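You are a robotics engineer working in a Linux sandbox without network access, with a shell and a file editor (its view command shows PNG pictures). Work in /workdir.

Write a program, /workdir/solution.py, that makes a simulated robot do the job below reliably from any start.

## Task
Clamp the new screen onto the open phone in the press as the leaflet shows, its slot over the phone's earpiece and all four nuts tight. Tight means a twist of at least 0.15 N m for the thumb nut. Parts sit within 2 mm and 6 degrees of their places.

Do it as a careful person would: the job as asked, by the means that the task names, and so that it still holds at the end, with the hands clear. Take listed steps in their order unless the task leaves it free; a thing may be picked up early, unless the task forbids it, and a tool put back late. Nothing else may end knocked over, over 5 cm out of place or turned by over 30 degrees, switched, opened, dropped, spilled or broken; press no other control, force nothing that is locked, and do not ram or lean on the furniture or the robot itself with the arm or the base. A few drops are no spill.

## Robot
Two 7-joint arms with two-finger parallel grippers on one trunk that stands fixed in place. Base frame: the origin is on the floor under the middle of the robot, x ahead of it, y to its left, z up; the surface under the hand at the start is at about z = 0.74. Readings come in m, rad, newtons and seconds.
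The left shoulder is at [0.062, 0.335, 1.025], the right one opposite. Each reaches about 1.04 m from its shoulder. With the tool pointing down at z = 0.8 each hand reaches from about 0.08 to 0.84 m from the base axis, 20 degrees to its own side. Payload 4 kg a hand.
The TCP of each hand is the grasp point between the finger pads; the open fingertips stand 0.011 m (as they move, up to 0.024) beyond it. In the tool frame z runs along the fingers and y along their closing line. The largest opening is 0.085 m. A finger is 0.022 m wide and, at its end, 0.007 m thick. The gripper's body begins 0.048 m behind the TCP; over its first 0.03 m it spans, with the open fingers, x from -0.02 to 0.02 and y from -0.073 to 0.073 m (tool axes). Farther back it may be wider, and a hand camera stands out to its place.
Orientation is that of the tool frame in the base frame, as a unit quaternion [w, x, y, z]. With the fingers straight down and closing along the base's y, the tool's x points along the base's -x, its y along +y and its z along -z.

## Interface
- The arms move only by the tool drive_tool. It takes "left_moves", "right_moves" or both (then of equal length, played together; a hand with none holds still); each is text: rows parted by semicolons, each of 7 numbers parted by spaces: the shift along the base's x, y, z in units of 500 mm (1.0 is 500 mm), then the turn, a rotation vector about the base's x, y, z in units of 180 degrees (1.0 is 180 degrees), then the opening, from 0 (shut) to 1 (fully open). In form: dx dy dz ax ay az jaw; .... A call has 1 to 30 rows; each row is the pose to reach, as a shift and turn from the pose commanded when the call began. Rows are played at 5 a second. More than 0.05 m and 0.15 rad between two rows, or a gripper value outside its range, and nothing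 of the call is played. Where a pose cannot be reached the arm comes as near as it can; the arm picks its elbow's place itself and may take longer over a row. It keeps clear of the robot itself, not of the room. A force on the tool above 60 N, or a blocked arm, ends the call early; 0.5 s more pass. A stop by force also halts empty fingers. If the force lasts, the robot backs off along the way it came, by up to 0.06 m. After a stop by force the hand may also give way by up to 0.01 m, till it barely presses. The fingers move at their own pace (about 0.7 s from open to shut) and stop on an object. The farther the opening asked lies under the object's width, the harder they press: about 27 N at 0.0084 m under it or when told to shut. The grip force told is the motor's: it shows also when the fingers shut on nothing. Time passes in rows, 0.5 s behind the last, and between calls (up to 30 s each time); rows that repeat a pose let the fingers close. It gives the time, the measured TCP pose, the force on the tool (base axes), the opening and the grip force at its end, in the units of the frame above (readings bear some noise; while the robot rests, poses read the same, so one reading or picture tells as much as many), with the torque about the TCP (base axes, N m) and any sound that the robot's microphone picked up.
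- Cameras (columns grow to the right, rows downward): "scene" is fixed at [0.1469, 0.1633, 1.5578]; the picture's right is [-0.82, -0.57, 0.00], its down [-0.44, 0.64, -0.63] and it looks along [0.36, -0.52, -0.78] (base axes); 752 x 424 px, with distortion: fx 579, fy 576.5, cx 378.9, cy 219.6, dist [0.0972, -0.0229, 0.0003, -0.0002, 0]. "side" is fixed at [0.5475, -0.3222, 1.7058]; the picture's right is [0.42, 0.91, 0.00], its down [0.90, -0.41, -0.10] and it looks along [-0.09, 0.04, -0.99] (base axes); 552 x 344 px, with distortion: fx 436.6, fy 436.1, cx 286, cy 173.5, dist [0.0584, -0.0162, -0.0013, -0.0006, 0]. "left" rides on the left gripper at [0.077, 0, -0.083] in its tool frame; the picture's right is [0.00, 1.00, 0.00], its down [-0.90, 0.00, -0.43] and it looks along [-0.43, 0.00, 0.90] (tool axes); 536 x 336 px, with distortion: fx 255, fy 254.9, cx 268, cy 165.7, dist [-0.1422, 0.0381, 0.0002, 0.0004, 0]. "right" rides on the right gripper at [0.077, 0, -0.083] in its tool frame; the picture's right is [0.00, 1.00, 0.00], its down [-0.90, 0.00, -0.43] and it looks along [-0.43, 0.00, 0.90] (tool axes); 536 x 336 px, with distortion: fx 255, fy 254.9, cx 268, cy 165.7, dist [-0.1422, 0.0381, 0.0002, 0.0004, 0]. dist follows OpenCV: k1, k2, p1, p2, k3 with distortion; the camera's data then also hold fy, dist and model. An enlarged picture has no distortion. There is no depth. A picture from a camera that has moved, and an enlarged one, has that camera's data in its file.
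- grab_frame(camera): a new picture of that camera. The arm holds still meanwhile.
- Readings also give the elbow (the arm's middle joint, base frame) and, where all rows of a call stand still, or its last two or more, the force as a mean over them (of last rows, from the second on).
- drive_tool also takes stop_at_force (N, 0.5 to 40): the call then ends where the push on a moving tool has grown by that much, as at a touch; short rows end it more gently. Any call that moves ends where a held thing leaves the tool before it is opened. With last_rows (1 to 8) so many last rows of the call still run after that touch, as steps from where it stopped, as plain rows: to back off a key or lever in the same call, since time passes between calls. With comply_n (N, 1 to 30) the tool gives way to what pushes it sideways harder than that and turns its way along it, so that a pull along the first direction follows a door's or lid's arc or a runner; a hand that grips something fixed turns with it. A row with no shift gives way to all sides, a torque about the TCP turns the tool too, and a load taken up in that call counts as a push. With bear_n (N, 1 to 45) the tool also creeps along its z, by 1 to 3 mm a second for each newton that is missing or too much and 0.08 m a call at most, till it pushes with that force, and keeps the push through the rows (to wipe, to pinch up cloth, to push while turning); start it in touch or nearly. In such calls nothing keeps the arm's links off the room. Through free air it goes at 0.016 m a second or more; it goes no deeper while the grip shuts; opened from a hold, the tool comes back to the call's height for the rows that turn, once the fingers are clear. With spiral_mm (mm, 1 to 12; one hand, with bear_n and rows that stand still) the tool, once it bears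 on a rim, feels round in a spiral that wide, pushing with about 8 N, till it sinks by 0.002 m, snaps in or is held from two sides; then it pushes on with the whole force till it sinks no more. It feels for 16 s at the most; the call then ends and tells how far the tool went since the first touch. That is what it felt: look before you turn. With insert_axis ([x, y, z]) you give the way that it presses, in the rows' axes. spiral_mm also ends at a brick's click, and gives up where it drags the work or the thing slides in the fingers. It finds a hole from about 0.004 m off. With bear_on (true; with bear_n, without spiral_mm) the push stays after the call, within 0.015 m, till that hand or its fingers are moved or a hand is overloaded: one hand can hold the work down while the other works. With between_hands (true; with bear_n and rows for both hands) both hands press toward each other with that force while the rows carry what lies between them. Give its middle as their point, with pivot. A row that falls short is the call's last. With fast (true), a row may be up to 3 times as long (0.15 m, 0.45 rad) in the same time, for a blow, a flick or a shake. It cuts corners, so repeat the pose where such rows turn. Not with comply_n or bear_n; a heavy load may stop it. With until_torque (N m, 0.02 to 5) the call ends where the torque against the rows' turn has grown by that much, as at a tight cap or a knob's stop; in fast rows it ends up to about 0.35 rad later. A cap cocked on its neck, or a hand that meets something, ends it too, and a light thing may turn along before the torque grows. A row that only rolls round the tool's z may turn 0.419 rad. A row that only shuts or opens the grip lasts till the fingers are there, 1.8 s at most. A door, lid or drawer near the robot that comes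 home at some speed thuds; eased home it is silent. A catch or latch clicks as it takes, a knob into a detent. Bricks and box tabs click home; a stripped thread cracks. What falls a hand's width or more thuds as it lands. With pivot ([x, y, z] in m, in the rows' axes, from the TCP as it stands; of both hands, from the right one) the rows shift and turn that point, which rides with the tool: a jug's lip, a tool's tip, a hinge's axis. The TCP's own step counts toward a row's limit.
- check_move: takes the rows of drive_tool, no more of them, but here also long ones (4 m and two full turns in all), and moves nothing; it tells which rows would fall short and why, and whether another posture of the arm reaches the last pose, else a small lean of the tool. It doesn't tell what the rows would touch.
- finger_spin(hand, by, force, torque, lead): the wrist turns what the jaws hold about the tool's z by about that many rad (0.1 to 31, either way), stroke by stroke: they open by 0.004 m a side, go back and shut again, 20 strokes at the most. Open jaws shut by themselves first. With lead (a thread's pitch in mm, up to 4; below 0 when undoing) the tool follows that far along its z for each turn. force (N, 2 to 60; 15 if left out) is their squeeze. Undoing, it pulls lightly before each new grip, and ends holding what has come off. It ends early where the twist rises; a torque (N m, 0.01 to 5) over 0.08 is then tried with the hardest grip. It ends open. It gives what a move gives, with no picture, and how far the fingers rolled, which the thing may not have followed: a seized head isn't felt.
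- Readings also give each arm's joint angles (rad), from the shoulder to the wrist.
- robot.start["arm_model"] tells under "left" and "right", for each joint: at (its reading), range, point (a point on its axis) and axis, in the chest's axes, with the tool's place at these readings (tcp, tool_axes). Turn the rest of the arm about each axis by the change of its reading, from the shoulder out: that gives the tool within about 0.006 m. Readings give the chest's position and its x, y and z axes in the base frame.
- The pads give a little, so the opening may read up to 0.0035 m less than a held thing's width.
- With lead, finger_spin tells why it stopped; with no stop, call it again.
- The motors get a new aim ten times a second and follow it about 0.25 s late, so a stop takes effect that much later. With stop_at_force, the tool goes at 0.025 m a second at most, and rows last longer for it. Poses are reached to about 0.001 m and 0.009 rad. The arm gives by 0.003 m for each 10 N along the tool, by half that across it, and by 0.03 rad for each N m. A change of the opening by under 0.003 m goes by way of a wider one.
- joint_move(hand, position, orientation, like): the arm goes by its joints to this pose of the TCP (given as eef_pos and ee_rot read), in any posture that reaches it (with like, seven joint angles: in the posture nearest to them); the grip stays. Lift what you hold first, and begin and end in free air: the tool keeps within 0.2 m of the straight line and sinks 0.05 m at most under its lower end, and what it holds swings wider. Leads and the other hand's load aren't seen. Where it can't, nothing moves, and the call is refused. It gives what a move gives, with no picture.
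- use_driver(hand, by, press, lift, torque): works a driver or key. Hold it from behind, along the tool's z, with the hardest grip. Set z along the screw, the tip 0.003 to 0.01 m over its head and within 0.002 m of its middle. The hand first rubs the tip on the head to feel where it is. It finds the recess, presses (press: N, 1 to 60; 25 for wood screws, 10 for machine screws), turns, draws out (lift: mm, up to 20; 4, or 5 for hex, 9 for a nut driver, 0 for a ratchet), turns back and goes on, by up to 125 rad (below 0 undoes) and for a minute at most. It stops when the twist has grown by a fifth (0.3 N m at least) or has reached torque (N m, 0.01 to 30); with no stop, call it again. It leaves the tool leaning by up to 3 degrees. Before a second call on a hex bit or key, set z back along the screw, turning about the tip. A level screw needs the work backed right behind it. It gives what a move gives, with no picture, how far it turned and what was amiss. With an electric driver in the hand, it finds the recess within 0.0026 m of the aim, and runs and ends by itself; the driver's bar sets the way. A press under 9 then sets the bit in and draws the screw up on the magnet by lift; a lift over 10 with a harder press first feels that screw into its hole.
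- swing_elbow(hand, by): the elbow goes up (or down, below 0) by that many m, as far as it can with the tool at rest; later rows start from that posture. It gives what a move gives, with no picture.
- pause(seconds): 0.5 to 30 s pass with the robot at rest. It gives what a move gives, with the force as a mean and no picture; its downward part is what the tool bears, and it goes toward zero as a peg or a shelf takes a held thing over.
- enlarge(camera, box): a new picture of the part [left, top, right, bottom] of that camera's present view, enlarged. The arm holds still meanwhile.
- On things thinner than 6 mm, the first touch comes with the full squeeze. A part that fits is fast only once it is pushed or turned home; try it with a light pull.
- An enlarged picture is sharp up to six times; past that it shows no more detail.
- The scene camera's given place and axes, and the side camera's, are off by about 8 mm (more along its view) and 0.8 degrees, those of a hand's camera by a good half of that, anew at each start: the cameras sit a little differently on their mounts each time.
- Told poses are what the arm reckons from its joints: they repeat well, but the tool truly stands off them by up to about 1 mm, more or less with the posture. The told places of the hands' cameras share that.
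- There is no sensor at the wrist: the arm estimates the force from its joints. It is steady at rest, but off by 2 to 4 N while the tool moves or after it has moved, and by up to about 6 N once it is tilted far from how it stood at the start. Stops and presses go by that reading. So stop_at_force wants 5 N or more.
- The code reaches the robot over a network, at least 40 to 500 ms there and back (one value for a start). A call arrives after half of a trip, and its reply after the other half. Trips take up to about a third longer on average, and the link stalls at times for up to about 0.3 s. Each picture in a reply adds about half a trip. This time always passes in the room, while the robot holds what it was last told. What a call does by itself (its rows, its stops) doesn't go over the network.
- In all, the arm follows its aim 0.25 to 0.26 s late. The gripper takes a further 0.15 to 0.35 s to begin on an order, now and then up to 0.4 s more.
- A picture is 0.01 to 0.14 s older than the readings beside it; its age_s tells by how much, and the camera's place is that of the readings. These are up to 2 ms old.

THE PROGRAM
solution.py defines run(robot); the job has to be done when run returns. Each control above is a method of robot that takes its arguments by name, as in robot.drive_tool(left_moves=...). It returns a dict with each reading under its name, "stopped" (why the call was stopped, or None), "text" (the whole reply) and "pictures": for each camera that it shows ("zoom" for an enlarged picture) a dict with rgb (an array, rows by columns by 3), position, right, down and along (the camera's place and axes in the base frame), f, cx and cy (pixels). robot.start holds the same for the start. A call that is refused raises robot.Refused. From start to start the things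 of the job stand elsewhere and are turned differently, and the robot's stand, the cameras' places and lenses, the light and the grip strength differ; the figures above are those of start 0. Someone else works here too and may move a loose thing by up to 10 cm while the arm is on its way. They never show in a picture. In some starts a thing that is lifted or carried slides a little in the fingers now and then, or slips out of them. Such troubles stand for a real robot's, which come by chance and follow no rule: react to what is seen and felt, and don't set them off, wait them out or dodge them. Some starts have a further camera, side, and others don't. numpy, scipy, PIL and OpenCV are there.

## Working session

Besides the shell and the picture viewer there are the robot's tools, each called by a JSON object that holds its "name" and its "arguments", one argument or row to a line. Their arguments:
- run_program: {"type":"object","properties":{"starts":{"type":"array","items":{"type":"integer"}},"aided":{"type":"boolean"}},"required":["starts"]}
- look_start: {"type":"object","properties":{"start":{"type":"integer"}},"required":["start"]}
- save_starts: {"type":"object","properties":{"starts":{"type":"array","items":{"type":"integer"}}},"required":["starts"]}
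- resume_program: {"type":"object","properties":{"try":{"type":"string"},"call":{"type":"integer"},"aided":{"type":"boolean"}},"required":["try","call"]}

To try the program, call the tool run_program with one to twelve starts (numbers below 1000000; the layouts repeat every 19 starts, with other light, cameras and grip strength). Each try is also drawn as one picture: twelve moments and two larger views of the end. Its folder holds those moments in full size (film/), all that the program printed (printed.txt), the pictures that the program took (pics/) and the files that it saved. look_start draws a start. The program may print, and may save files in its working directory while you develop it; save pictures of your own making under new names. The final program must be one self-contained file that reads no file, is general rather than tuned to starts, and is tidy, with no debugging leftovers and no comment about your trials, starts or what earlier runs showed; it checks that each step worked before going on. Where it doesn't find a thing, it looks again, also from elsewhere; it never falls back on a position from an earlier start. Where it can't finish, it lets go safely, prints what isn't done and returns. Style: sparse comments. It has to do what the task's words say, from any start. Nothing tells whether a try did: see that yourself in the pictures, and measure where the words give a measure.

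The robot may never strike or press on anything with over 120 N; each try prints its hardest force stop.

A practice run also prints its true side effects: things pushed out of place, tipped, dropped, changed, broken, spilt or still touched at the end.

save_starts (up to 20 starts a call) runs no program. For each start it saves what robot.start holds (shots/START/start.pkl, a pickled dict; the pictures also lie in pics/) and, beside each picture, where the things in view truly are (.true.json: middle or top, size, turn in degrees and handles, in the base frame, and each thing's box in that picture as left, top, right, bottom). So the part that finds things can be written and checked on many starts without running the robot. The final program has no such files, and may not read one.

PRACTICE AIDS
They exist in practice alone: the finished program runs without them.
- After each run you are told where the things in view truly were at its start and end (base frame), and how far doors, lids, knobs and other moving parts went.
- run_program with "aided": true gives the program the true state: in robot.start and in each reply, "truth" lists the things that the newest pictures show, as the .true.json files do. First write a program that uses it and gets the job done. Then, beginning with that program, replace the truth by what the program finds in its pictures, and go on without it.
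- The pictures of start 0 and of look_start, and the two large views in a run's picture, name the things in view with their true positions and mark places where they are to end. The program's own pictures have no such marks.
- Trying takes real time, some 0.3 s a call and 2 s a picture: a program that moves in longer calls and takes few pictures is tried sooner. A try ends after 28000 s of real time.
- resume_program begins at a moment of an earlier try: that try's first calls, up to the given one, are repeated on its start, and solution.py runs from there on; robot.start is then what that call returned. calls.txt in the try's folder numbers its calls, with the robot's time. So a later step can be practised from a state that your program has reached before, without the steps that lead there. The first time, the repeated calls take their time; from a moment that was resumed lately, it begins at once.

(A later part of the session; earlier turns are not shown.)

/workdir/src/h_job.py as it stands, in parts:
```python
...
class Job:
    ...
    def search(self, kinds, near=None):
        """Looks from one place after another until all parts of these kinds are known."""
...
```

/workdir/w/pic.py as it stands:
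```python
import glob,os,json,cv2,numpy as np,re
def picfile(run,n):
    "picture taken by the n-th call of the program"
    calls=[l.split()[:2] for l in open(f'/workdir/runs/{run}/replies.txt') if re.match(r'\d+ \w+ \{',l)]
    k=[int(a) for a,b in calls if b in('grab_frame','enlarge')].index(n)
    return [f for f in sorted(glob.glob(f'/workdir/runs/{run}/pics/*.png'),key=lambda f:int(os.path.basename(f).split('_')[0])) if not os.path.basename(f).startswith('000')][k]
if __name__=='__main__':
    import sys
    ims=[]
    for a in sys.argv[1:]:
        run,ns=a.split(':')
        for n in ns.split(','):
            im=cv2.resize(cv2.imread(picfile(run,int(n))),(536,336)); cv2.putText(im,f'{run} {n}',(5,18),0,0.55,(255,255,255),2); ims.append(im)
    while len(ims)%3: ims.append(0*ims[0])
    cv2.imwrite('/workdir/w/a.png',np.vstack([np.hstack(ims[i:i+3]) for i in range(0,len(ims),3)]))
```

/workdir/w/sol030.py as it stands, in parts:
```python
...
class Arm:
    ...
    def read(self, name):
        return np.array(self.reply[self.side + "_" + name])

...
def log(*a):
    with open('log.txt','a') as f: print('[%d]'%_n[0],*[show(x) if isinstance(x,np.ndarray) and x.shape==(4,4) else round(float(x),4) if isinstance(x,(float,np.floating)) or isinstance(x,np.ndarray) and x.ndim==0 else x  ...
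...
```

{"name": "run_program", "arguments": {
  "starts": [124,125,126,127,128,129,130,131,132,133,134,135]
}}

```text
start 124: the program ran to its end; ended at 2679 s after 1067 calls; force stops 0; side effects: none; picture: runs/032_start124/film.png
truly, at the start (base frame, m): press pad middle [0.451, -0.471, 0.755], turned -84.0 degrees; open phone middle [0.479, -0.048, 0.746], turned 96.0 degrees; new screen middle [0.603, -0.46, 0.754], turned -88.0 degrees; pressure bar middle [0.587, -0.076, 0.748], turned -80.0 degrees; pressure bar middle [0.638, -0.189, 0.748], turned -91.0 degrees; thumb nut middle [0.529, -0.19, 0.749], turned -164.0 degrees; thumb nut middle [0.439, -0.356, 0.749], turned -10.0 degrees; thumb nut middle [0.413, -0.226, 0.749], turned -118.0 degrees; thumb nut middle [0.581, -0.167, 0.749], turned -13.0 degrees; yellow patch lead middle [0.488, 0.025, 0.742]; yellow usb plug middle [0.607, 0.003, 0.744], turned -90.0 degrees; yellow barrel plug middle [0.608, 0.047, 0.745], turned -90.0 degrees; white patch lead middle [0.489, 0.133, 0.742]; long parts mat middle [0.527, -0.466, 0.747], turned -86.0 degrees; white usb plug middle [0.607, 0.111, 0.744], turned -90.0 degrees; white usb-c plug middle [0.608, 0.155, 0.743], turned -90.0 degrees
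truly, at the end (base frame, m): press pad middle [0.57, -0.305, 0.756], turned -90.0 degrees; open phone middle [0.57, -0.305, 0.762], turned -90.0 degrees; new screen middle [0.571, -0.305, 0.766], turned -90.0 degrees; pressure bar middle [0.604, -0.304, 0.773], turned -90.0 degrees; pressure bar middle [0.536, -0.304, 0.773], turned -90.0 degrees; thumb nut middle [0.536, -0.347, 0.784], turned 160.0 degrees; thumb nut middle [0.536, -0.263, 0.784], turned -14.0 degrees; thumb nut middle [0.604, -0.263, 0.786], turned -165.0 degrees; thumb nut middle [0.604, -0.347, 0.786], turned -41.0 degrees; long parts mat middle [0.527, -0.466, 0.747], turned -86.0 degrees; leaflet middle [0.789, -0.285, 0.875], turned -90.0 degrees; yellow usb plug middle [0.607, 0.003, 0.744], turned -90.0 degrees; yellow patch lead middle [0.488, 0.025, 0.742]; blue patch lead middle [0.488, 0.241, 0.743]; yellow barrel plug middle [0.608, 0.047, 0.745], turned -90.0 degrees
The screen is clamped.

start 125: the program ran to its end; ended at 2219 s after 862 calls; force stops 0; side effects: none; picture: runs/032_start125/film.png
truly, at the start (base frame, m): press pad middle [0.435, -0.417, 0.755], turned -88.0 degrees; open phone middle [0.462, -0.13, 0.746], turned 119.0 degrees; new screen middle [0.587, -0.417, 0.754], turned -92.0 degrees; pressure bar middle [0.597, -0.028, 0.748], turned -154.0 degrees; pressure bar middle [0.602, -0.174, 0.748], turned 175.0 degrees; thumb nut middle [0.656, -0.105, 0.749], turned 129.0 degrees; thumb nut middle [0.434, -0.269, 0.749], turned -89.0 degrees; thumb nut middle [0.379, -0.264, 0.749], turned 39.0 degrees; thumb nut middle [0.459, -0.317, 0.749], turned 100.0 degrees; yellow patch lead middle [0.488, 0.075, 0.742]; yellow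 usb plug middle [0.607, 0.053, 0.744], turned -90.0 degrees; long parts mat middle [0.511, -0.417, 0.747], turned -90.0 degrees; yellow barrel plug middle [0.608, 0.097, 0.745], turned -90.0 degrees; white patch lead middle [0.489, 0.183, 0.742]; white usb plug middle [0.607, 0.161, 0.744], turned -90.0 degrees; leaflet middle [0.789, -0.235, 0.875], turned -90.0 degrees
truly, at the end (base frame, m): press pad middle [0.57, -0.255, 0.756], turned -90.0 degrees; open phone middle [0.57, -0.255, 0.762], turned -90.0 degrees; new screen middle [0.57, -0.255, 0.766], turned -90.0 degrees; pressure bar middle [0.604, -0.255, 0.773], turned -90.0 degrees; pressure bar middle [0.536, -0.255, 0.773], turned -90.0 degrees; thumb nut middle [0.536, -0.213, 0.786], turned -178.0 degrees; thumb nut middle [0.604, -0.213, 0.786], turned -118.0 degrees; thumb nut middle [0.536, -0.297, 0.786], turned -8.0 degrees; thumb nut middle [0.604, -0.297, 0.786], turned 131.0 degrees; long parts mat middle [0.511, -0.417, 0.747], turned -90.0 degrees; leaflet middle [0.794, -0.286, 0.875], turned -93.0 degrees; yellow usb plug middle [0.607, 0.053, 0.744], turned -90.0 degrees; yellow patch lead middle [0.488, 0.075, 0.742]; blue patch lead middle [0.488, 0.291, 0.743]; yellow barrel plug middle [0.608, 0.097, 0.745], turned -90.0 degrees; white patch lead middle [0.489, 0.183, 0.742]
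The screen is clamped.

start 126: the program ran to its end; ended at 646 s after 305 calls; force stops 0; side effects: none; picture: runs/032_start126/film.png
truly, at the start (base frame, m): press pad middle [0.389, -0.383, 0.755], turned -96.0 degrees; open phone middle [0.39, -0.06, 0.746], turned -180.0 degrees; new screen middle [0.539, -0.405, 0.754], turned -100.0 degrees; pressure bar middle [0.552, -0.129, 0.748], turned -91.0 degrees; pressure bar middle [0.599, -0.083, 0.748], turned -92.0 degrees; thumb nut middle [0.487, -0.007, 0.749], turned 53.0 degrees; thumb nut middle [0.357, -0.223, 0.749], turned 14.0 degrees; thumb nut middle [0.381, -0.162, 0.749], turned -60.0 degrees; thumb nut middle [0.452, -0.154, 0.749], turned -7.0 degrees; blue network plug middle [0.559, 0.313, 0.745], turned -90.0 degrees; blue patch lead middle [0.438, 0.291, 0.743]; blue network plug middle [0.559, 0.269, 0.745], turned -90.0 degrees; long parts mat middle [0.464, -0.394, 0.747], turned -98.0 degrees; white usb-c plug middle [0.558, 0.205, 0.743], turned -90.0 degrees; white patch lead middle [0.439, 0.183, 0.742]; white usb plug middle [0.557, 0.161, 0.744], turned -90.0 degrees
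truly, at the end (base frame, m): press pad middle [0.52, -0.255, 0.756], turned -90.0 degrees; open phone middle [0.52, -0.255, 0.762], turned -90.0 degrees; new screen middle [0.521, -0.255, 0.766], turned -90.0 degrees; pressure bar middle [0.554, -0.255, 0.773], turned -90.0 degrees; pressure bar middle [0.631, -0.222, 0.752], turned -93.0 degrees; thumb nut middle [0.487, -0.007, 0.749], turned 53.0 degrees; thumb nut middle [0.357, -0.223, 0.749], turned 14.0 degrees; thumb nut middle [0.381, -0.162, 0.749], turned -60.0 degrees; thumb nut middle [0.452, -0.154, 0.749], turned -7.0 degrees; long parts mat middle [0.464, -0.394, 0.747], turned -98.0 degrees; leaflet middle [0.739, -0.235, 0.875], turned -90.0 degrees; blue network plug middle [0.559, 0.313, 0.745], turned -90.0 degrees; blue patch lead middle [0.438, 0.291, 0.743]; blue network plug middle [0.559, 0.269, 0.745], turned -90.0 degrees; white usb-c plug middle [0.558, 0.205, 0.743], turned -90.0 degrees; yellow usb plug middle [0.557, 0.053, 0.744], turned -90.0 degrees
Stopped: the bar is nowhere to be seen.
Not done: bars onto the studs, nuts onto the studs, nuts tightened.

start 127: the program ran to its end; ended at 236 s after 91 calls; force stops 0; side effects: none; picture: runs/032_start127/film.png
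truly, at the start (base frame, m): press pad middle [0.391, -0.508, 0.755], turned -87.0 degrees; open phone middle [0.379, -0.162, 0.746], turned 117.0 degrees; new screen middle [0.543, -0.504, 0.754], turned -91.0 degrees; pressure bar middle [0.568, -0.174, 0.748], turned 37.0 degrees; pressure bar middle [0.486, -0.233, 0.748], turned 93.0 degrees; thumb nut middle [0.35, -0.314, 0.749], turned 24.0 degrees; thumb nut middle [0.611, -0.419, 0.749], turned -101.0 degrees; thumb nut middle [0.362, -0.368, 0.749], turned -95.0 degrees; thumb nut middle [0.489, -0.083, 0.747], turned -115.0 degrees; long parts mat middle [0.467, -0.506, 0.747], turned -89.0 degrees; yellow patch lead middle [0.438, -0.025, 0.742]; white patch lead middle [0.439, 0.083, 0.742]; yellow usb plug middle [0.557, -0.047, 0.744], turned -90.0 degrees; yellow barrel plug middle [0.558, -0.003, 0.745], turned -90.0 degrees; white usb plug middle [0.557, 0.061, 0.744], turned -90.0 degrees; white usb-c plug middle [0.558, 0.105, 0.743], turned -90.0 degrees
truly, at the end (base frame, m): press pad middle [0.477, -0.418, 0.766], turned -91.0 degrees; open phone middle [0.379, -0.162, 0.746], turned 117.0 degrees; new screen middle [0.543, -0.504, 0.754], turned -91.0 degrees; pressure bar middle [0.568, -0.174, 0.748], turned 37.0 degrees; pressure bar middle [0.486, -0.233, 0.748], turned 93.0 degrees; thumb nut middle [0.35, -0.314, 0.749], turned 24.0 degrees; thumb nut middle [0.611, -0.419, 0.749], turned -101.0 degrees; thumb nut middle [0.362, -0.368, 0.749], turned -95.0 degrees; thumb nut middle [0.489, -0.083, 0.747], turned -115.0 degrees; long parts mat middle [0.467, -0.506, 0.747], turned -89.0 degrees; leaflet middle [0.739, -0.335, 0.875], turned -90.0 degrees; yellow usb plug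 middle [0.557, -0.047, 0.744], turned -90.0 degrees; yellow patch lead middle [0.438, -0.025, 0.742]; blue patch lead middle [0.438, 0.191, 0.743]; yellow barrel plug middle [0.558, -0.003, 0.745], turned -90.0 degrees
Stopped: the pad is nowhere to be seen.
Not done: pad into the press, phone onto the pad, screen into the phone, bars onto the studs, nuts onto the studs, nuts tightened.

start 128: the program ran to its end; ended at 2098 s after 764 calls; force stops 0; side effects: none; picture: runs/032_start128/film.png
truly, at the start (base frame, m): press pad middle [0.354, -0.508, 0.755], turned -87.0 degrees; open phone middle [0.344, -0.231, 0.746], turned -88.0 degrees; new screen middle [0.506, -0.507, 0.754], turned -91.0 degrees; pressure bar middle [0.485, -0.222, 0.748], turned -93.0 degrees; pressure bar middle [0.566, -0.184, 0.748], turned -96.0 degrees; thumb nut middle [0.298, -0.143, 0.749], turned -114.0 degrees; thumb nut middle [0.372, -0.082, 0.747], turned 1.0 degrees; thumb nut middle [0.364, -0.356, 0.749], turned -64.0 degrees; thumb nut middle [0.422, -0.155, 0.749], turned -56.0 degrees; yellow patch lead middle [0.388, -0.025, 0.742]; long parts mat middle [0.43, -0.507, 0.747], turned -89.0 degrees; white patch lead middle [0.389, 0.083, 0.742]; yellow barrel plug middle [0.508, -0.003, 0.745], turned -90.0 degrees; yellow usb plug middle [0.507, -0.047, 0.744], turned -90.0 degrees; white usb plug middle [0.507, 0.061, 0.744], turned -90.0 degrees; white usb-c plug middle [0.508, 0.105, 0.743], turned -90.0 degrees
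truly, at the end (base frame, m): press pad middle [0.47, -0.355, 0.756], turned -90.0 degrees; open phone middle [0.47, -0.355, 0.762], turned -90.0 degrees; new screen middle [0.47, -0.355, 0.766], turned -90.0 degrees; pressure bar middle [0.505, -0.354, 0.773], turned 90.0 degrees; pressure bar middle [0.436, -0.354, 0.773], turned 90.0 degrees; thumb nut middle [0.436, -0.397, 0.786], turned 126.0 degrees; thumb nut middle [0.436, -0.313, 0.786], turned -41.0 degrees; thumb nut middle [0.504, -0.313, 0.786], turned 127.0 degrees; thumb nut middle [0.504, -0.397, 0.786], turned -89.0 degrees; long parts mat middle [0.43, -0.507, 0.747], turned -89.0 degrees; leaflet middle [0.695, -0.307, 0.875], turned -90.0 degrees; yellow usb plug middle [0.507, -0.047, 0.744], turned -90.0 degrees; blue patch lead middle [0.388, 0.191, 0.743]; yellow patch lead middle [0.388, -0.025, 0.742]; yellow barrel plug middle [0.508, -0.003, 0.745], turned -90.0 degrees; blue network plug middle [0.509, 0.213, 0.745], turned -90.0 degrees
The screen is clamped.

start 129: the program ran to its end; ended at 2938 s after 741 calls; force stops 0; side effects: none; picture: runs/032_start129/film.png
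truly, at the start (base frame, m): press pad middle [0.543, -0.38, 0.755], turned -86.0 degrees; open phone middle [0.572, -0.123, 0.746], turned -92.0 degrees; new screen middle [0.695, -0.375, 0.754], turned -90.0 degrees; pressure bar middle [0.721, -0.081, 0.748], turned -138.0 degrees; pressure bar middle [0.556, -0.237, 0.748], turned -103.0 degrees; thumb nut middle [0.665, -0.163, 0.749], turned 1.0 degrees; thumb nut middle [0.642, -0.063, 0.749], turned 6.0 degrees; thumb nut middle [0.486, -0.221, 0.749], turned 107.0 degrees; thumb nut middle [0.517, -0.052, 0.749], turned 28.0 degrees; blue patch lead middle [0.588, 0.291, 0.743]; long parts mat middle [0.619, -0.377, 0.747], turned -88.0 degrees; blue network plug middle [0.709, 0.313, 0.745], turned -90.0 degrees; focus bracket middle [0.61, 0.794, 0.764], turned -84.0 degrees; blue network plug middle [0.709, 0.269, 0.745], turned -90.0 degrees
truly, at the end (base frame, m): press pad middle [0.67, -0.255, 0.756], turned -90.0 degrees; open phone middle [0.583, -0.156, 0.746], turned -93.0 degrees; new screen middle [0.695, -0.375, 0.754], turned -90.0 degrees; pressure bar middle [0.721, -0.081, 0.748], turned -138.0 degrees; pressure bar middle [0.556, -0.237, 0.748], turned -103.0 degrees; thumb nut middle [0.663, -0.164, 0.749], turned 8.0 degrees; thumb nut middle [0.642, -0.063, 0.749], turned 6.0 degrees; thumb nut middle [0.486, -0.221, 0.749], turned 107.0 degrees; thumb nut middle [0.517, -0.052, 0.749], turned 28.0 degrees; long parts mat middle [0.619, -0.377, 0.747], turned -88.0 degrees; leaflet middle [0.891, -0.243, 0.875], turned -90.0 degrees; blue patch lead middle [0.588, 0.291, 0.743]; yellow usb plug middle [0.707, 0.053, 0.744], turned -90.0 degrees; yellow patch lead middle [0.588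, 0.075, 0.742]; blue network plug middle [0.709, 0.313, 0.745], turned -90.0 degrees; focus bracket middle [0.61, 0.794, 0.764], turned -84.0 degrees
Stopped: the phone could not be put in its place.
Not done: phone onto the pad, screen into the phone, bars onto the studs, nuts onto the studs, nuts tightened.

start 130: the program ran to its end; ended at 2998 s after 968 calls; force stops 0; side effects: none; picture: runs/032_start130/film.png
truly, at the start (base frame, m): press pad middle [0.496, -0.487, 0.755], turned -95.0 degrees; open phone middle [0.495, -0.151, 0.746], turned -124.0 degrees; new screen middle [0.647, -0.507, 0.754], turned -99.0 degrees; pressure bar middle [0.626, -0.191, 0.748], turned -94.0 degrees; pressure bar middle [0.699, -0.191, 0.748], turned -106.0 degrees; thumb nut middle [0.62, -0.099, 0.749], turned -102.0 degrees; thumb nut middle [0.693, -0.094, 0.748], turned -38.0 degrees; thumb nut middle [0.495, -0.337, 0.749], turned 144.0 degrees; thumb nut middle [0.47, -0.289, 0.749], turned 170.0 degrees; yellow patch lead middle [0.538, -0.025, 0.742]; yellow usb plug middle [0.657, -0.047, 0.744], turned -90.0 degrees; yellow barrel plug middle [0.658, -0.003, 0.745], turned -90.0 degrees; white patch lead middle [0.539, 0.083, 0.742]; white usb plug middle [0.657, 0.061, 0.744], turned -90.0 degrees; white usb-c plug middle [0.658, 0.105, 0.743], turned -90.0 degrees; blue patch lead middle [0.538, 0.191, 0.743]
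truly, at the end (base frame, m): press pad middle [0.62, -0.355, 0.756], turned -90.0 degrees; open phone middle [0.62, -0.355, 0.762], turned -90.0 degrees; new screen middle [0.631, -0.373, 0.779], turned -92.0 degrees; pressure bar middle [0.626, -0.19, 0.748], turned -95.0 degrees; pressure bar middle [0.699, -0.191, 0.748], turned -106.0 degrees; thumb nut middle [0.62, -0.099, 0.749], turned -102.0 degrees; thumb nut middle [0.693, -0.094, 0.748], turned -38.0 degrees; thumb nut middle [0.495, -0.337, 0.749], turned 144.0 degrees; thumb nut middle [0.47, -0.289, 0.749], turned 170.0 degrees; long parts mat middle [0.572, -0.497, 0.747], turned -97.0 degrees; leaflet middle [0.839, -0.335, 0.875], turned -90.0 degrees; yellow usb plug middle [0.657, -0.047, 0.744], turned -90.0 degrees; yellow patch lead middle [0.538, -0.025, 0.742]; yellow barrel plug middle [0.658, -0.003, 0.745], turned -90.0 degrees
Stopped: the screen could not be put in its place.
Not done: screen into the phone, bars onto the studs, nuts onto the studs, nuts tightened.

start 131: the program ran to its end; ended at 3518 s after 1309 calls; force stops 0; side effects: none; picture: runs/032_start131/film.png
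truly, at the start (base frame, m): press pad middle [0.546, -0.375, 0.755], turned -86.0 degrees; open phone middle [0.594, -0.134, 0.746], turned -85.0 degrees; new screen middle [0.698, -0.369, 0.754], turned -90.0 degrees; pressure bar middle [0.606, -0.005, 0.748], turned 12.0 degrees; pressure bar middle [0.726, -0.149, 0.748], turned -34.0 degrees; thumb nut middle [0.568, -0.209, 0.749], turned -100.0 degrees; thumb nut middle [0.559, -0.063, 0.749], turned 94.0 degrees; thumb nut middle [0.521, -0.227, 0.749], turned -117.0 degrees; thumb nut middle [0.645, -0.062, 0.749], turned -106.0 degrees; yellow patch lead middle [0.588, 0.075, 0.742]; white patch lead middle [0.589, 0.183, 0.742]; long parts mat middle [0.622, -0.372, 0.747], turned -88.0 degrees; yellow usb plug middle [0.707, 0.053, 0.744], turned -90.0 degrees; yellow barrel plug middle [0.708, 0.097, 0.745], turned -90.0 degrees; white usb plug middle [0.707, 0.161, 0.744], turned -90.0 degrees; blue patch lead middle [0.588, 0.291, 0.743]
truly, at the end (base frame, m): press pad middle [0.67, -0.255, 0.756], turned -90.0 degrees; open phone middle [0.67, -0.255, 0.762], turned -90.0 degrees; new screen middle [0.67, -0.255, 0.766], turned -90.0 degrees; pressure bar middle [0.636, -0.255, 0.773], turned 89.0 degrees; pressure bar middle [0.705, -0.254, 0.773], turned 90.0 degrees; thumb nut middle [0.636, -0.297, 0.786], turned -139.0 degrees; thumb nut middle [0.636, -0.213, 0.786], turned -28.0 degrees; thumb nut middle [0.704, -0.213, 0.786], turned -146.0 degrees; thumb nut middle [0.704, -0.297, 0.786], turned -139.0 degrees; long parts mat middle [0.622, -0.372, 0.747], turned -88.0 degrees; leaflet middle [0.889, -0.235, 0.875], turned -90.0 degrees; yellow usb plug middle [0.707, 0.053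, 0.744], turned -90.0 degrees; yellow patch lead middle [0.589, 0.075, 0.742]; yellow barrel plug middle [0.71, 0.098, 0.745], turned -90.0 degrees
The screen is clamped.

start 132: the program ran to its end; ended at 2980 s after 833 calls; force stops 0; side effects: none; picture: runs/032_start132/film.png
truly, at the start (base frame, m): press pad middle [0.459, -0.375, 0.755], turned -90.0 degrees; open phone middle [0.436, -0.151, 0.746], turned -95.0 degrees; new screen middle [0.611, -0.38, 0.754], turned -94.0 degrees; pressure bar middle [0.628, -0.14, 0.748], turned -90.0 degrees; pressure bar middle [0.5, 0.001, 0.748], turned 13.0 degrees; thumb nut middle [0.558, -0.167, 0.749], turned -69.0 degrees; thumb nut middle [0.417, -0.282, 0.749], turned -36.0 degrees; thumb nut middle [0.446, -0.228, 0.749], turned -62.0 degrees; thumb nut middle [0.45, -0.07, 0.749], turned 172.0 degrees; yellow usb plug middle [0.607, 0.053, 0.744], turned -90.0 degrees; long parts mat middle [0.535, -0.378, 0.747], turned -92.0 degrees; yellow patch lead middle [0.488, 0.075, 0.742]; yellow barrel plug middle [0.608, 0.097, 0.745], turned -90.0 degrees; white usb plug middle [0.607, 0.161, 0.744], turned -90.0 degrees; white patch lead middle [0.489, 0.183, 0.742]; white usb-c plug middle [0.608, 0.205, 0.743], turned -90.0 degrees
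truly, at the end (base frame, m): press pad middle [0.57, -0.255, 0.756], turned -90.0 degrees; open phone middle [0.57, -0.255, 0.762], turned -90.0 degrees; new screen middle [0.596, -0.329, 0.753], turned -92.0 degrees; pressure bar middle [0.628, -0.14, 0.748], turned -90.0 degrees; pressure bar middle [0.5, 0.001, 0.748], turned 13.0 degrees; thumb nut middle [0.558, -0.167, 0.749], turned -69.0 degrees; thumb nut middle [0.417, -0.282, 0.749], turned -36.0 degrees; thumb nut middle [0.446, -0.228, 0.749], turned -62.0 degrees; thumb nut middle [0.45, -0.07, 0.749], turned 172.0 degrees; long parts mat middle [0.535, -0.378, 0.747], turned -92.0 degrees; leaflet middle [0.794, -0.264, 0.875], turned -90.0 degrees; yellow usb plug middle [0.607, 0.053, 0.744], turned -90.0 degrees; yellow patch lead middle [0.488, 0.075, 0.742]; blue patch lead middle [0.488, 0.291, 0.743]; yellow barrel plug middle [0.608, 0.097, 0.745], turned -90.0 degrees; white patch lead middle [0.489, 0.183, 0.742]
Stopped: the screen could not be put in its place.
Not done: screen into the phone, bars onto the studs, nuts onto the studs, nuts tightened.

start 133: the program ran to its end; ended at 2606 s after 835 calls; force stops 0; side effects: none; picture: runs/032_start133/film.png
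truly, at the start (base frame, m): press pad middle [0.434, -0.419, 0.755], turned -84.0 degrees; open phone middle [0.4, -0.197, 0.746], turned 175.0 degrees; new screen middle [0.586, -0.409, 0.754], turned -88.0 degrees; pressure bar middle [0.537, -0.162, 0.748], turned 175.0 degrees; pressure bar middle [0.653, -0.153, 0.748], turned 97.0 degrees; thumb nut middle [0.627, -0.037, 0.749], turned 94.0 degrees; thumb nut middle [0.603, -0.099, 0.749], turned 172.0 degrees; thumb nut middle [0.441, -0.293, 0.749], turned -13.0 degrees; thumb nut middle [0.526, -0.025, 0.749], turned -78.0 degrees; long parts mat middle [0.51, -0.414, 0.747], turned -86.0 degrees; yellow patch lead middle [0.488, 0.075, 0.742]; white patch lead middle [0.489, 0.183, 0.742]; yellow usb plug middle [0.607, 0.053, 0.744], turned -90.0 degrees; yellow barrel plug middle [0.608, 0.097, 0.745], turned -90.0 degrees; leaflet middle [0.789, -0.235, 0.875], turned -90.0 degrees
truly, at the end (base frame, m): press pad middle [0.558, -0.273, 0.773], turned -88.0 degrees; open phone middle [0.4, -0.197, 0.746], turned 175.0 degrees; new screen middle [0.586, -0.409, 0.754], turned -88.0 degrees; pressure bar middle [0.537, -0.162, 0.748], turned 175.0 degrees; pressure bar middle [0.653, -0.153, 0.748], turned 97.0 degrees; thumb nut middle [0.627, -0.037, 0.749], turned 94.0 degrees; thumb nut middle [0.603, -0.099, 0.749], turned 172.0 degrees; thumb nut middle [0.441, -0.293, 0.749], turned -13.0 degrees; thumb nut middle [0.526, -0.025, 0.749], turned -78.0 degrees; long parts mat middle [0.51, -0.414, 0.747], turned -86.0 degrees; leaflet middle [0.789, -0.235, 0.875], turned -90.0 degrees; yellow usb plug middle [0.607, 0.053, 0.744], turned -90.0 degrees; yellow patch lead middle [0.488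, 0.075, 0.742]; blue patch lead middle [0.488, 0.291, 0.743]; yellow barrel plug middle [0.608, 0.097, 0.745], turned -90.0 degrees; white patch lead middle [0.489, 0.183, 0.742]
Stopped: the pad could not be put in its place.
Not done: pad into the press, phone onto the pad, screen into the phone, bars onto the studs, nuts onto the studs, nuts tightened.

start 134: the program ran to its end; ended at 488 s after 275 calls; force stops 0; side effects: none; picture: runs/032_start134/film.png
truly, at the start (base frame, m): press pad middle [0.488, -0.516, 0.755], turned -90.0 degrees; open phone middle [0.502, -0.102, 0.746], turned -91.0 degrees; new screen middle [0.64, -0.523, 0.754], turned -94.0 degrees; pressure bar middle [0.631, -0.256, 0.748], turned -163.0 degrees; pressure bar middle [0.676, -0.133, 0.748], turned 52.0 degrees; thumb nut middle [0.447, -0.349, 0.749], turned 107.0 degrees; thumb nut middle [0.457, -0.21, 0.749], turned 56.0 degrees; thumb nut middle [0.529, -0.363, 0.749], turned 68.0 degrees; thumb nut middle [0.473, -0.263, 0.749], turned -151.0 degrees; yellow patch lead middle [0.538, -0.025, 0.742]; white patch lead middle [0.539, 0.083, 0.742]; yellow usb plug middle [0.657, -0.047, 0.744], turned -90.0 degrees; yellow barrel plug middle [0.658, -0.003, 0.745], turned -90.0 degrees; white usb plug middle [0.657, 0.061, 0.744], turned -90.0 degrees; white usb-c plug middle [0.658, 0.105, 0.743], turned -90.0 degrees; blue patch lead middle [0.538, 0.191, 0.743]
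truly, at the end (base frame, m): press pad middle [0.62, -0.355, 0.756], turned -90.0 degrees; open phone middle [0.62, -0.354, 0.762], turned -90.0 degrees; new screen middle [0.621, -0.354, 0.766], turned -90.0 degrees; pressure bar middle [0.655, -0.355, 0.773], turned 90.0 degrees; pressure bar middle [0.638, -0.274, 0.76], turned -94.0 degrees; thumb nut middle [0.447, -0.349, 0.749], turned 107.0 degrees; thumb nut middle [0.457, -0.21, 0.749], turned 56.0 degrees; thumb nut middle [0.529, -0.363, 0.749], turned 68.0 degrees; thumb nut middle [0.473, -0.263, 0.749], turned -151.0 degrees; long parts mat middle [0.564, -0.519, 0.747], turned -92.0 degrees; leaflet middle [0.846, -0.328, 0.875], turned -90.0 degrees; yellow usb plug middle [0.657, -0.047, 0.744], turned -90.0 degrees; yellow patch lead middle [0.538, -0.025, 0.742]; yellow barrel plug middle [0.658, -0.003, 0.745], turned -90.0 degrees
Stopped: the bar is nowhere to be seen.
Not done: bars onto the studs, nuts onto the studs, nuts tightened.

start 135: the program ran to its end; ended at 2116 s after 694 calls; force stops 0; side effects: none; picture: runs/032_start135/film.png
truly, at the start (base frame, m): press pad middle [0.341, -0.507, 0.755], turned -89.0 degrees; open phone middle [0.388, -0.193, 0.746], turned 89.0 degrees; new screen middle [0.493, -0.51, 0.754], turned -93.0 degrees; pressure bar middle [0.488, -0.174, 0.748], turned -78.0 degrees; pressure bar middle [0.547, -0.167, 0.748], turned -85.0 degrees; thumb nut middle [0.281, -0.291, 0.749], turned -113.0 degrees; thumb nut middle [0.315, -0.115, 0.749], turned 46.0 degrees; thumb nut middle [0.339, -0.276, 0.749], turned 36.0 degrees; thumb nut middle [0.324, -0.366, 0.749], turned 36.0 degrees; long parts mat middle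 [0.417, -0.509, 0.747], turned -91.0 degrees; yellow usb plug middle [0.507, -0.047, 0.744], turned -90.0 degrees; yellow barrel plug middle [0.508, -0.003, 0.745], turned -90.0 degrees; white usb plug middle [0.507, 0.061, 0.744], turned -90.0 degrees; yellow patch lead middle [0.388, -0.025, 0.742]; leaflet middle [0.689, -0.335, 0.875], turned -90.0 degrees; white usb-c plug middle [0.508, 0.105, 0.743], turned -90.0 degrees
truly, at the end (base frame, m): press pad middle [0.47, -0.355, 0.756], turned -90.0 degrees; open phone middle [0.47, -0.355, 0.762], turned -90.0 degrees; new screen middle [0.47, -0.355, 0.766], turned -90.0 degrees; pressure bar middle [0.436, -0.355, 0.773], turned -90.0 degrees; pressure bar middle [0.505, -0.355, 0.773], turned 90.0 degrees; thumb nut middle [0.436, -0.397, 0.786], turned -157.0 degrees; thumb nut middle [0.436, -0.313, 0.786], turned -3.0 degrees; thumb nut middle [0.504, -0.397, 0.786], turned -62.0 degrees; thumb nut middle [0.504, -0.313, 0.786], turned 2.0 degrees; long parts mat middle [0.417, -0.509, 0.747], turned -91.0 degrees; leaflet middle [0.689, -0.335, 0.875], turned -90.0 degrees; yellow usb plug middle [0.507, -0.047, 0.744], turned -90.0 degrees; blue patch lead middle [0.388, 0.191, 0.743]; yellow patch lead middle [0.388, -0.025, 0.742]; yellow barrel plug middle [0.508, -0.003, 0.745], turned -90.0 degrees; blue network plug middle [0.509, 0.213, 0.745], turned -90.0 degrees
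The screen is clamped.
```

```bash
cd /workdir; cp w/sol030.py solution.py; for s in 124 125 126 127 128 129 130 131 132 133 134 135; do echo "$s: $(grep -E 'DROP|\] install' runs/032_start$s/log.txt | awk '/DROP/{printf "D%s:%.2f ",$3,$4} /install/{printf "%s ",substr($3,1,2)}' | cut -c1-420)"; done
python3 - <<'E'
import cv2,glob,numpy as np,os
ims=[]
for s in (126,127,129,130,132,133,134,124):
    fs=[f for f in sorted(glob.glob(f'/workdir/runs/032_start{s}/pics/*.png'),key=lambda f:int(os.path.basename(f).split('_')[0]))]
    print(s,len(fs),[os.path.basename(f) for f in fs[-3:]])
print(cv2.imread(sorted(glob.glob('/workdir/runs/032_start126/film/*'))[-1]).shape, cv2.imread('/workdir/runs/032_start126/film.png').shape)
E
```

```text
124: pa Dpad:0.00 pa ph Dphone:0.00 ph sc Dscreen:0.05 sc ba Dbar:0.42 ba ba ba ba ba Dbar:0.23 ba ba ba ba nu Dnut:0.01 nu nu nu nu nu nu nu nu nu nu Dnut:1.00 
125: pa ph Dphone:0.45 ph sc Dscreen:0.06 sc ba Dbar:0.60 ba ba ba Dbar:0.52 ba nu Dnut:0.85 nu nu nu nu Dnut:0.13 nu nu Dnut:0.69 nu nu Dnut:0.80 nu nu nu nu 
126: pa ph Dphone:0.80 ph ph ph ph sc ba Dbar:0.79 ba ba 
127: pa Dpad:0.56 pa 
128: pa ph Dphone:1.00 sc Dscreen:0.99 ba ba nu Dnut:0.33 nu nu Dnut:0.66 nu nu Dnut:0.38 nu nu nu nu nu nu nu nu Dnut:0.48 nu nu nu nu nu 
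129: pa ph Dphone:0.23 ph ph ph ph ph ph ph ph ph ph ph ph ph ph ph ph ph ph ph 
130: pa Dpad:0.00 pa ph ph ph sc Dscreen:0.70 sc sc sc sc sc sc sc sc sc sc sc sc sc sc sc sc sc sc sc 
131: pa Dpad:0.00 pa ph Dphone:0.70 ph ph ph ph sc Dscreen:1.00 ba Dbar:0.43 ba ba Dbar:1.00 nu nu Dnut:1.00 nu nu nu nu nu nu nu nu nu nu nu nu nu nu nu nu Dnut:0.42 nu nu nu nu 
132: pa Dpad:0.27 pa pa ph sc Dscreen:0.30 sc sc sc sc sc sc sc sc sc sc sc sc sc sc sc sc sc sc sc 
133: pa Dpad:0.87 pa pa pa pa pa pa pa pa pa pa pa pa pa pa pa pa pa pa pa 
134: pa ph Dphone:0.45 ph sc ba Dbar:0.70 ba ba Dbar:0.71 ba ba 
135: pa Dpad:0.94 pa pa ph Dphone:0.02 ph ph sc ba ba Dbar:0.58 ba nu Dnut:0.25 nu nu nu nu Dnut:0.07 nu 
126 115 ['343_right.png', '345_right.png', '348_right.png']
127 39 ['112_right.png', '114_right.png', '117_right.png']
129 346 ['805_right.png', '807_right.png', '809_right.png']
130 431 ['1035_right.png', '1037_right.png', '1040_right.png']
132 386 ['900_right.png', '902_right.png', '904_right.png']
133 402 ['897_right.png', '900_right.png', '902_right.png']
134 94 ['311_right.png', '313_right.png', '316_right.png']
124 230 ['940_zoom.png', '942_zoom.png', '949_zoom.png']
(400, 640, 3) (1000, 1280, 3)
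```

```bash
cd /workdir && for s in 126 127 129 130 132 133 134; do grep -E "DROP" runs/032_start$s/log.txt | tail -1; done; python3 - <<'E'
import cv2,glob,numpy as np,os,re,sys
sys.path.insert(0,'/workdir/w')
from pic import picfile
ims=[]
for s in (126,127,129,130,132,133,134):
    run=f'032_start{s}'; L=open(f'/workdir/runs/{run}/log.txt').read()
    i=L.rindex('DROP'); n=int(re.search(r'\[(\d+)\]\s+seated',L[i:])[1])
    ns=[int(x) for x in re.findall(r'\[(\d+)\]\s+notice',L[i:])]
    n=ns[0]
    im=cv2.imread(picfile(run,n)); im=cv2.resize(im[20:270,68:468],(536,335),interpolation=cv2.INTER_CUBIC); cv2.putText(im,f'{s} {n}',(5,18),0,0.55,(255,255,255),2); ims.append(im)
while len(ims)%3: ims.append(0*ims[0])
cv2.imwrite('/workdir/w/a.png',np.vstack([np.hstack(ims[i:i+3]) for i in range(0,len(ims),3)]))
E
```

```text
[190]  DROP bar 0.7893 (39.1 17.6 45.2 | -0.1 -0.1 89.5)
[39]  DROP pad 0.5599 (-45.9 -54.3 46.7 | 0.5 0.1 1.3)
[60]  DROP phone 0.2274 (-48.0 64.4 45.2 | -0.0 -0.0 -1.8)
[158]  DROP screen 0.7045 (-0.6 0.3 46.5 | -0.1 -0.2 -2.7)
[141]  DROP screen 0.305 (15.7 -46.0 46.4 | 0.3 0.1 -2.2)
[37]  DROP pad 0.8729 (11.5 13.9 45.9 | -0.1 -0.2 0.7)
[202]  DROP bar 0.7087 (-19.4 36.8 45.8 | -0.1 0.3 -48.7)
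```

View /workdir/w/a.png

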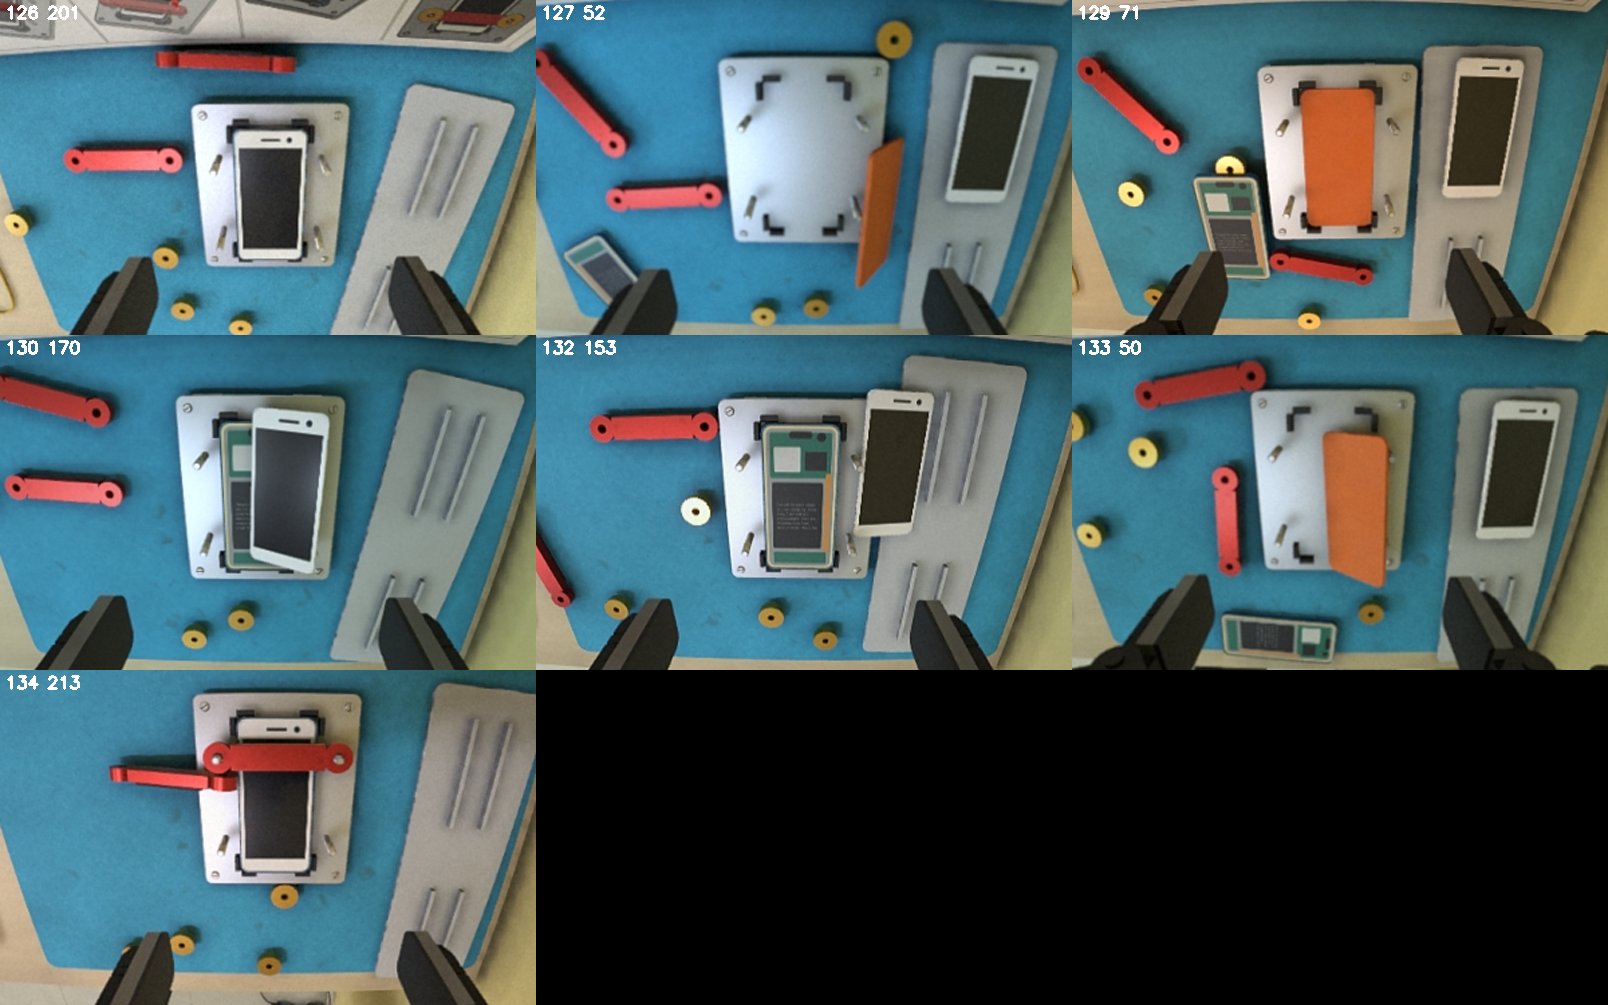

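```bash
cd /workdir && for s in 129 130 132 133; do echo == $s; tac runs/032_start$s/log.txt | sed '/DROP/q' | tac | grep -vE "notice (bar|nut)|seated" | grep -E "grasp|push|low look|closed|touched|hold|STOP|notice (ph|sc|pa).* \(" | awk '{k=$2} k=="notice"{if(last=="notice")next} {last=k; print}' | head -9 | cut -c1-130; done; echo == 124; grep -E "DROP bar|bar top|low look|install bar|nut top" runs/032_start124/log.txt | sed -n '/install bar/,$p' | head -32 | cut -c1-100
```

```text
== 129
[71]   notice phone 1 [0.43] (-70.1 100.2 -8.3 | 1.1 -5.9 -1.0)
[74]  grasp None None None
[74]  push 1.4769 (6.1 97.1 31.4 | -179.9 -6.4 -1.3) [-0.02483592  0.01366502 -0.00281943]
[86]   notice phone 1 [0.66, 0.65, 0.64] (-86.4 99.0 -12.0 | -0.0 0.1 -2.7)
[88]  grasp None None None
[88]  push None None None
[91]   notice phone 1 [0.76, 0.76] (-86.7 99.0 -12.0 | -0.0 0.1 -2.6)
[91]  grasp None None None
[91]  push None None None
== 130
[170]   notice screen 1 [0.45, 0.45, 0.44, 0.44, 0.05, 0.05] (7.1 -20.7 -1.0 | 0.0 -0.0 -1.4)
== 132
[153]   notice screen 1 [0.94, 0.32, 0.29, 0.26, 0.23] (25.4 -74.2 -4.1 | 10.2 0.9 -1.7)
[155]  grasp None None None
[155]  push None None None
[157]   notice screen 1 [0.91, 0.72] (25.9 -73.4 -2.4 | 11.4 0.1 -1.5)
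[157]  grasp None None None
[157]  push None None None
[159]   notice screen 1 [0.91, 0.73] (26.0 -73.3 -2.3 | 11.6 -0.0 -1.5)
[159]  grasp None None None
[159]  push None None None
== 133
[50]   notice phone 1 [0.75, 0.75] (-168.7 58.6 -11.7 | -0.1 -0.1 -95.1)
== 124
[183] install bar 339.9
[190]  low look 0.9821 (67.6 115.5 -12.2 | 0.0 0.3 88.9) 
[199]  DROP bar 0.4205 (42.4 27.4 45.1 | -0.0 -0.1 89.4)
[208] install bar 379.3
[216]  low look 0.8654 (51.8 50.7 6.0 | -1.2 18.9 84.5) 
[219] install bar 400.5
[229]  low look 0.8077 (16.7 228.4 -12.4 | 0.1 0.3 100.1) 
[268] bar top 0.025
[268] install bar 474.4
[275] install bar 484.9
[285]  low look 0.4615 (53.3 68.7 -7.2 | 0.2 1.3 91.7) 
[286] install bar 507.5
[334]  low look 0.9911 (53.1 65.9 -0.2 | 4.3 15.7 91.9) 
[343]  DROP bar 0.2344 (2.3 24.9 56.8 | 3.1 12.5 91.3)
[352] install bar 636.7
[361] install bar 656.2
[381] install bar 700.0
[425] install bar 797.4
[473]  low look 0.75 (-3.4 58.1 2.2 | -5.9 14.8 55.9) 
[526] bar top 0.025
[533]  low look 1.0 (-130.7 -51.1 -11.5 | -0.0 0.1 0.0) 
[564]  low look 0.8676 (-110.3 -5.5 -11.5 | 0.0 0.3 7.1) HUB
[584]  low look 0.9 (-70.1 189.7 -11.4 | -0.1 0.1 4.1) HUB
[605]  low look 0.9062 (-70.3 186.8 -12.2 | -0.1 -0.4 177.3) EDGE
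[622]  low look 0.6354 (-70.5 221.3 -12.1 | 0.0 -0.5 179.5) EDGE
[630]  low look 0.5938 (-70.4 221.2 -12.0 | 0.0 -0.4 179.6) EDGE
[647]  low look 0.7059 (-120.2 220.1 -11.8 | 0.3 0.3 -0.2) EDGE
[667]  low look 0.9792 (-157.7 78.1 -11.7 | 0.1 0.2 0.0) 
[690]  nut top 0.0442 1266.6
[703]  nut top 0.0418 1351.2
[715]  nut top 0.0395 1435.5
[729]  nut top 0.0381 1487.7
```

```bash
cd /workdir && cat > /tmp/v.py <<'E'
import cv2,glob,numpy as np,os,re,sys
sys.path.insert(0,'/workdir/w')
from pic import picfile
L=open('/workdir/runs/032_start124/log.txt').read()
print([ (m[0],m[1]) for m in re.findall(r'\[(\d+)\]\s+(hold [\d.]+|seated [\d.]+)',L) if 473<int(m[0])<527])
ims=[]
for run,n in (('032_start124',190),('032_start124',473),('032_start124',int([m for m in re.findall(r'\[(\d+)\]\s+seated',L) if int(m)<527][-1]))):
    ims.append(cv2.resize(cv2.imread(picfile(run,n)),(536,336)))
for run,n,b in (('032_start134',213,(130,70,270,158)),('032_start126',201,(170,30,310,118))):
    im=cv2.imread(picfile(run,n))[b[1]:b[3],b[0]:b[2]]; ims.append(cv2.resize(im,(536,336),interpolation=cv2.INTER_CUBIC))
fs=sorted(glob.glob('/workdir/runs/032_start124/film/*')); ims.append(cv2.resize(cv2.imread(fs[-1]),(536,336)))
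cv2.imwrite('/workdir/w/a.png',np.vstack([np.hstack(ims[i:i+3]) for i in range(0,len(ims),3)]))
E
python3 /tmp/v.py
```

```text
[('477', 'hold 0.75'), ('479', 'hold 0.7115'), ('482', 'hold 0.6923'), ('486', 'hold 0.6731'), ('494', 'hold 0.6667'), ('503', 'hold 0.7308'), ('512', 'hold 0.7308'), ('516', 'hold 0.7812'), ('521', 'seated 0.5385')]
```

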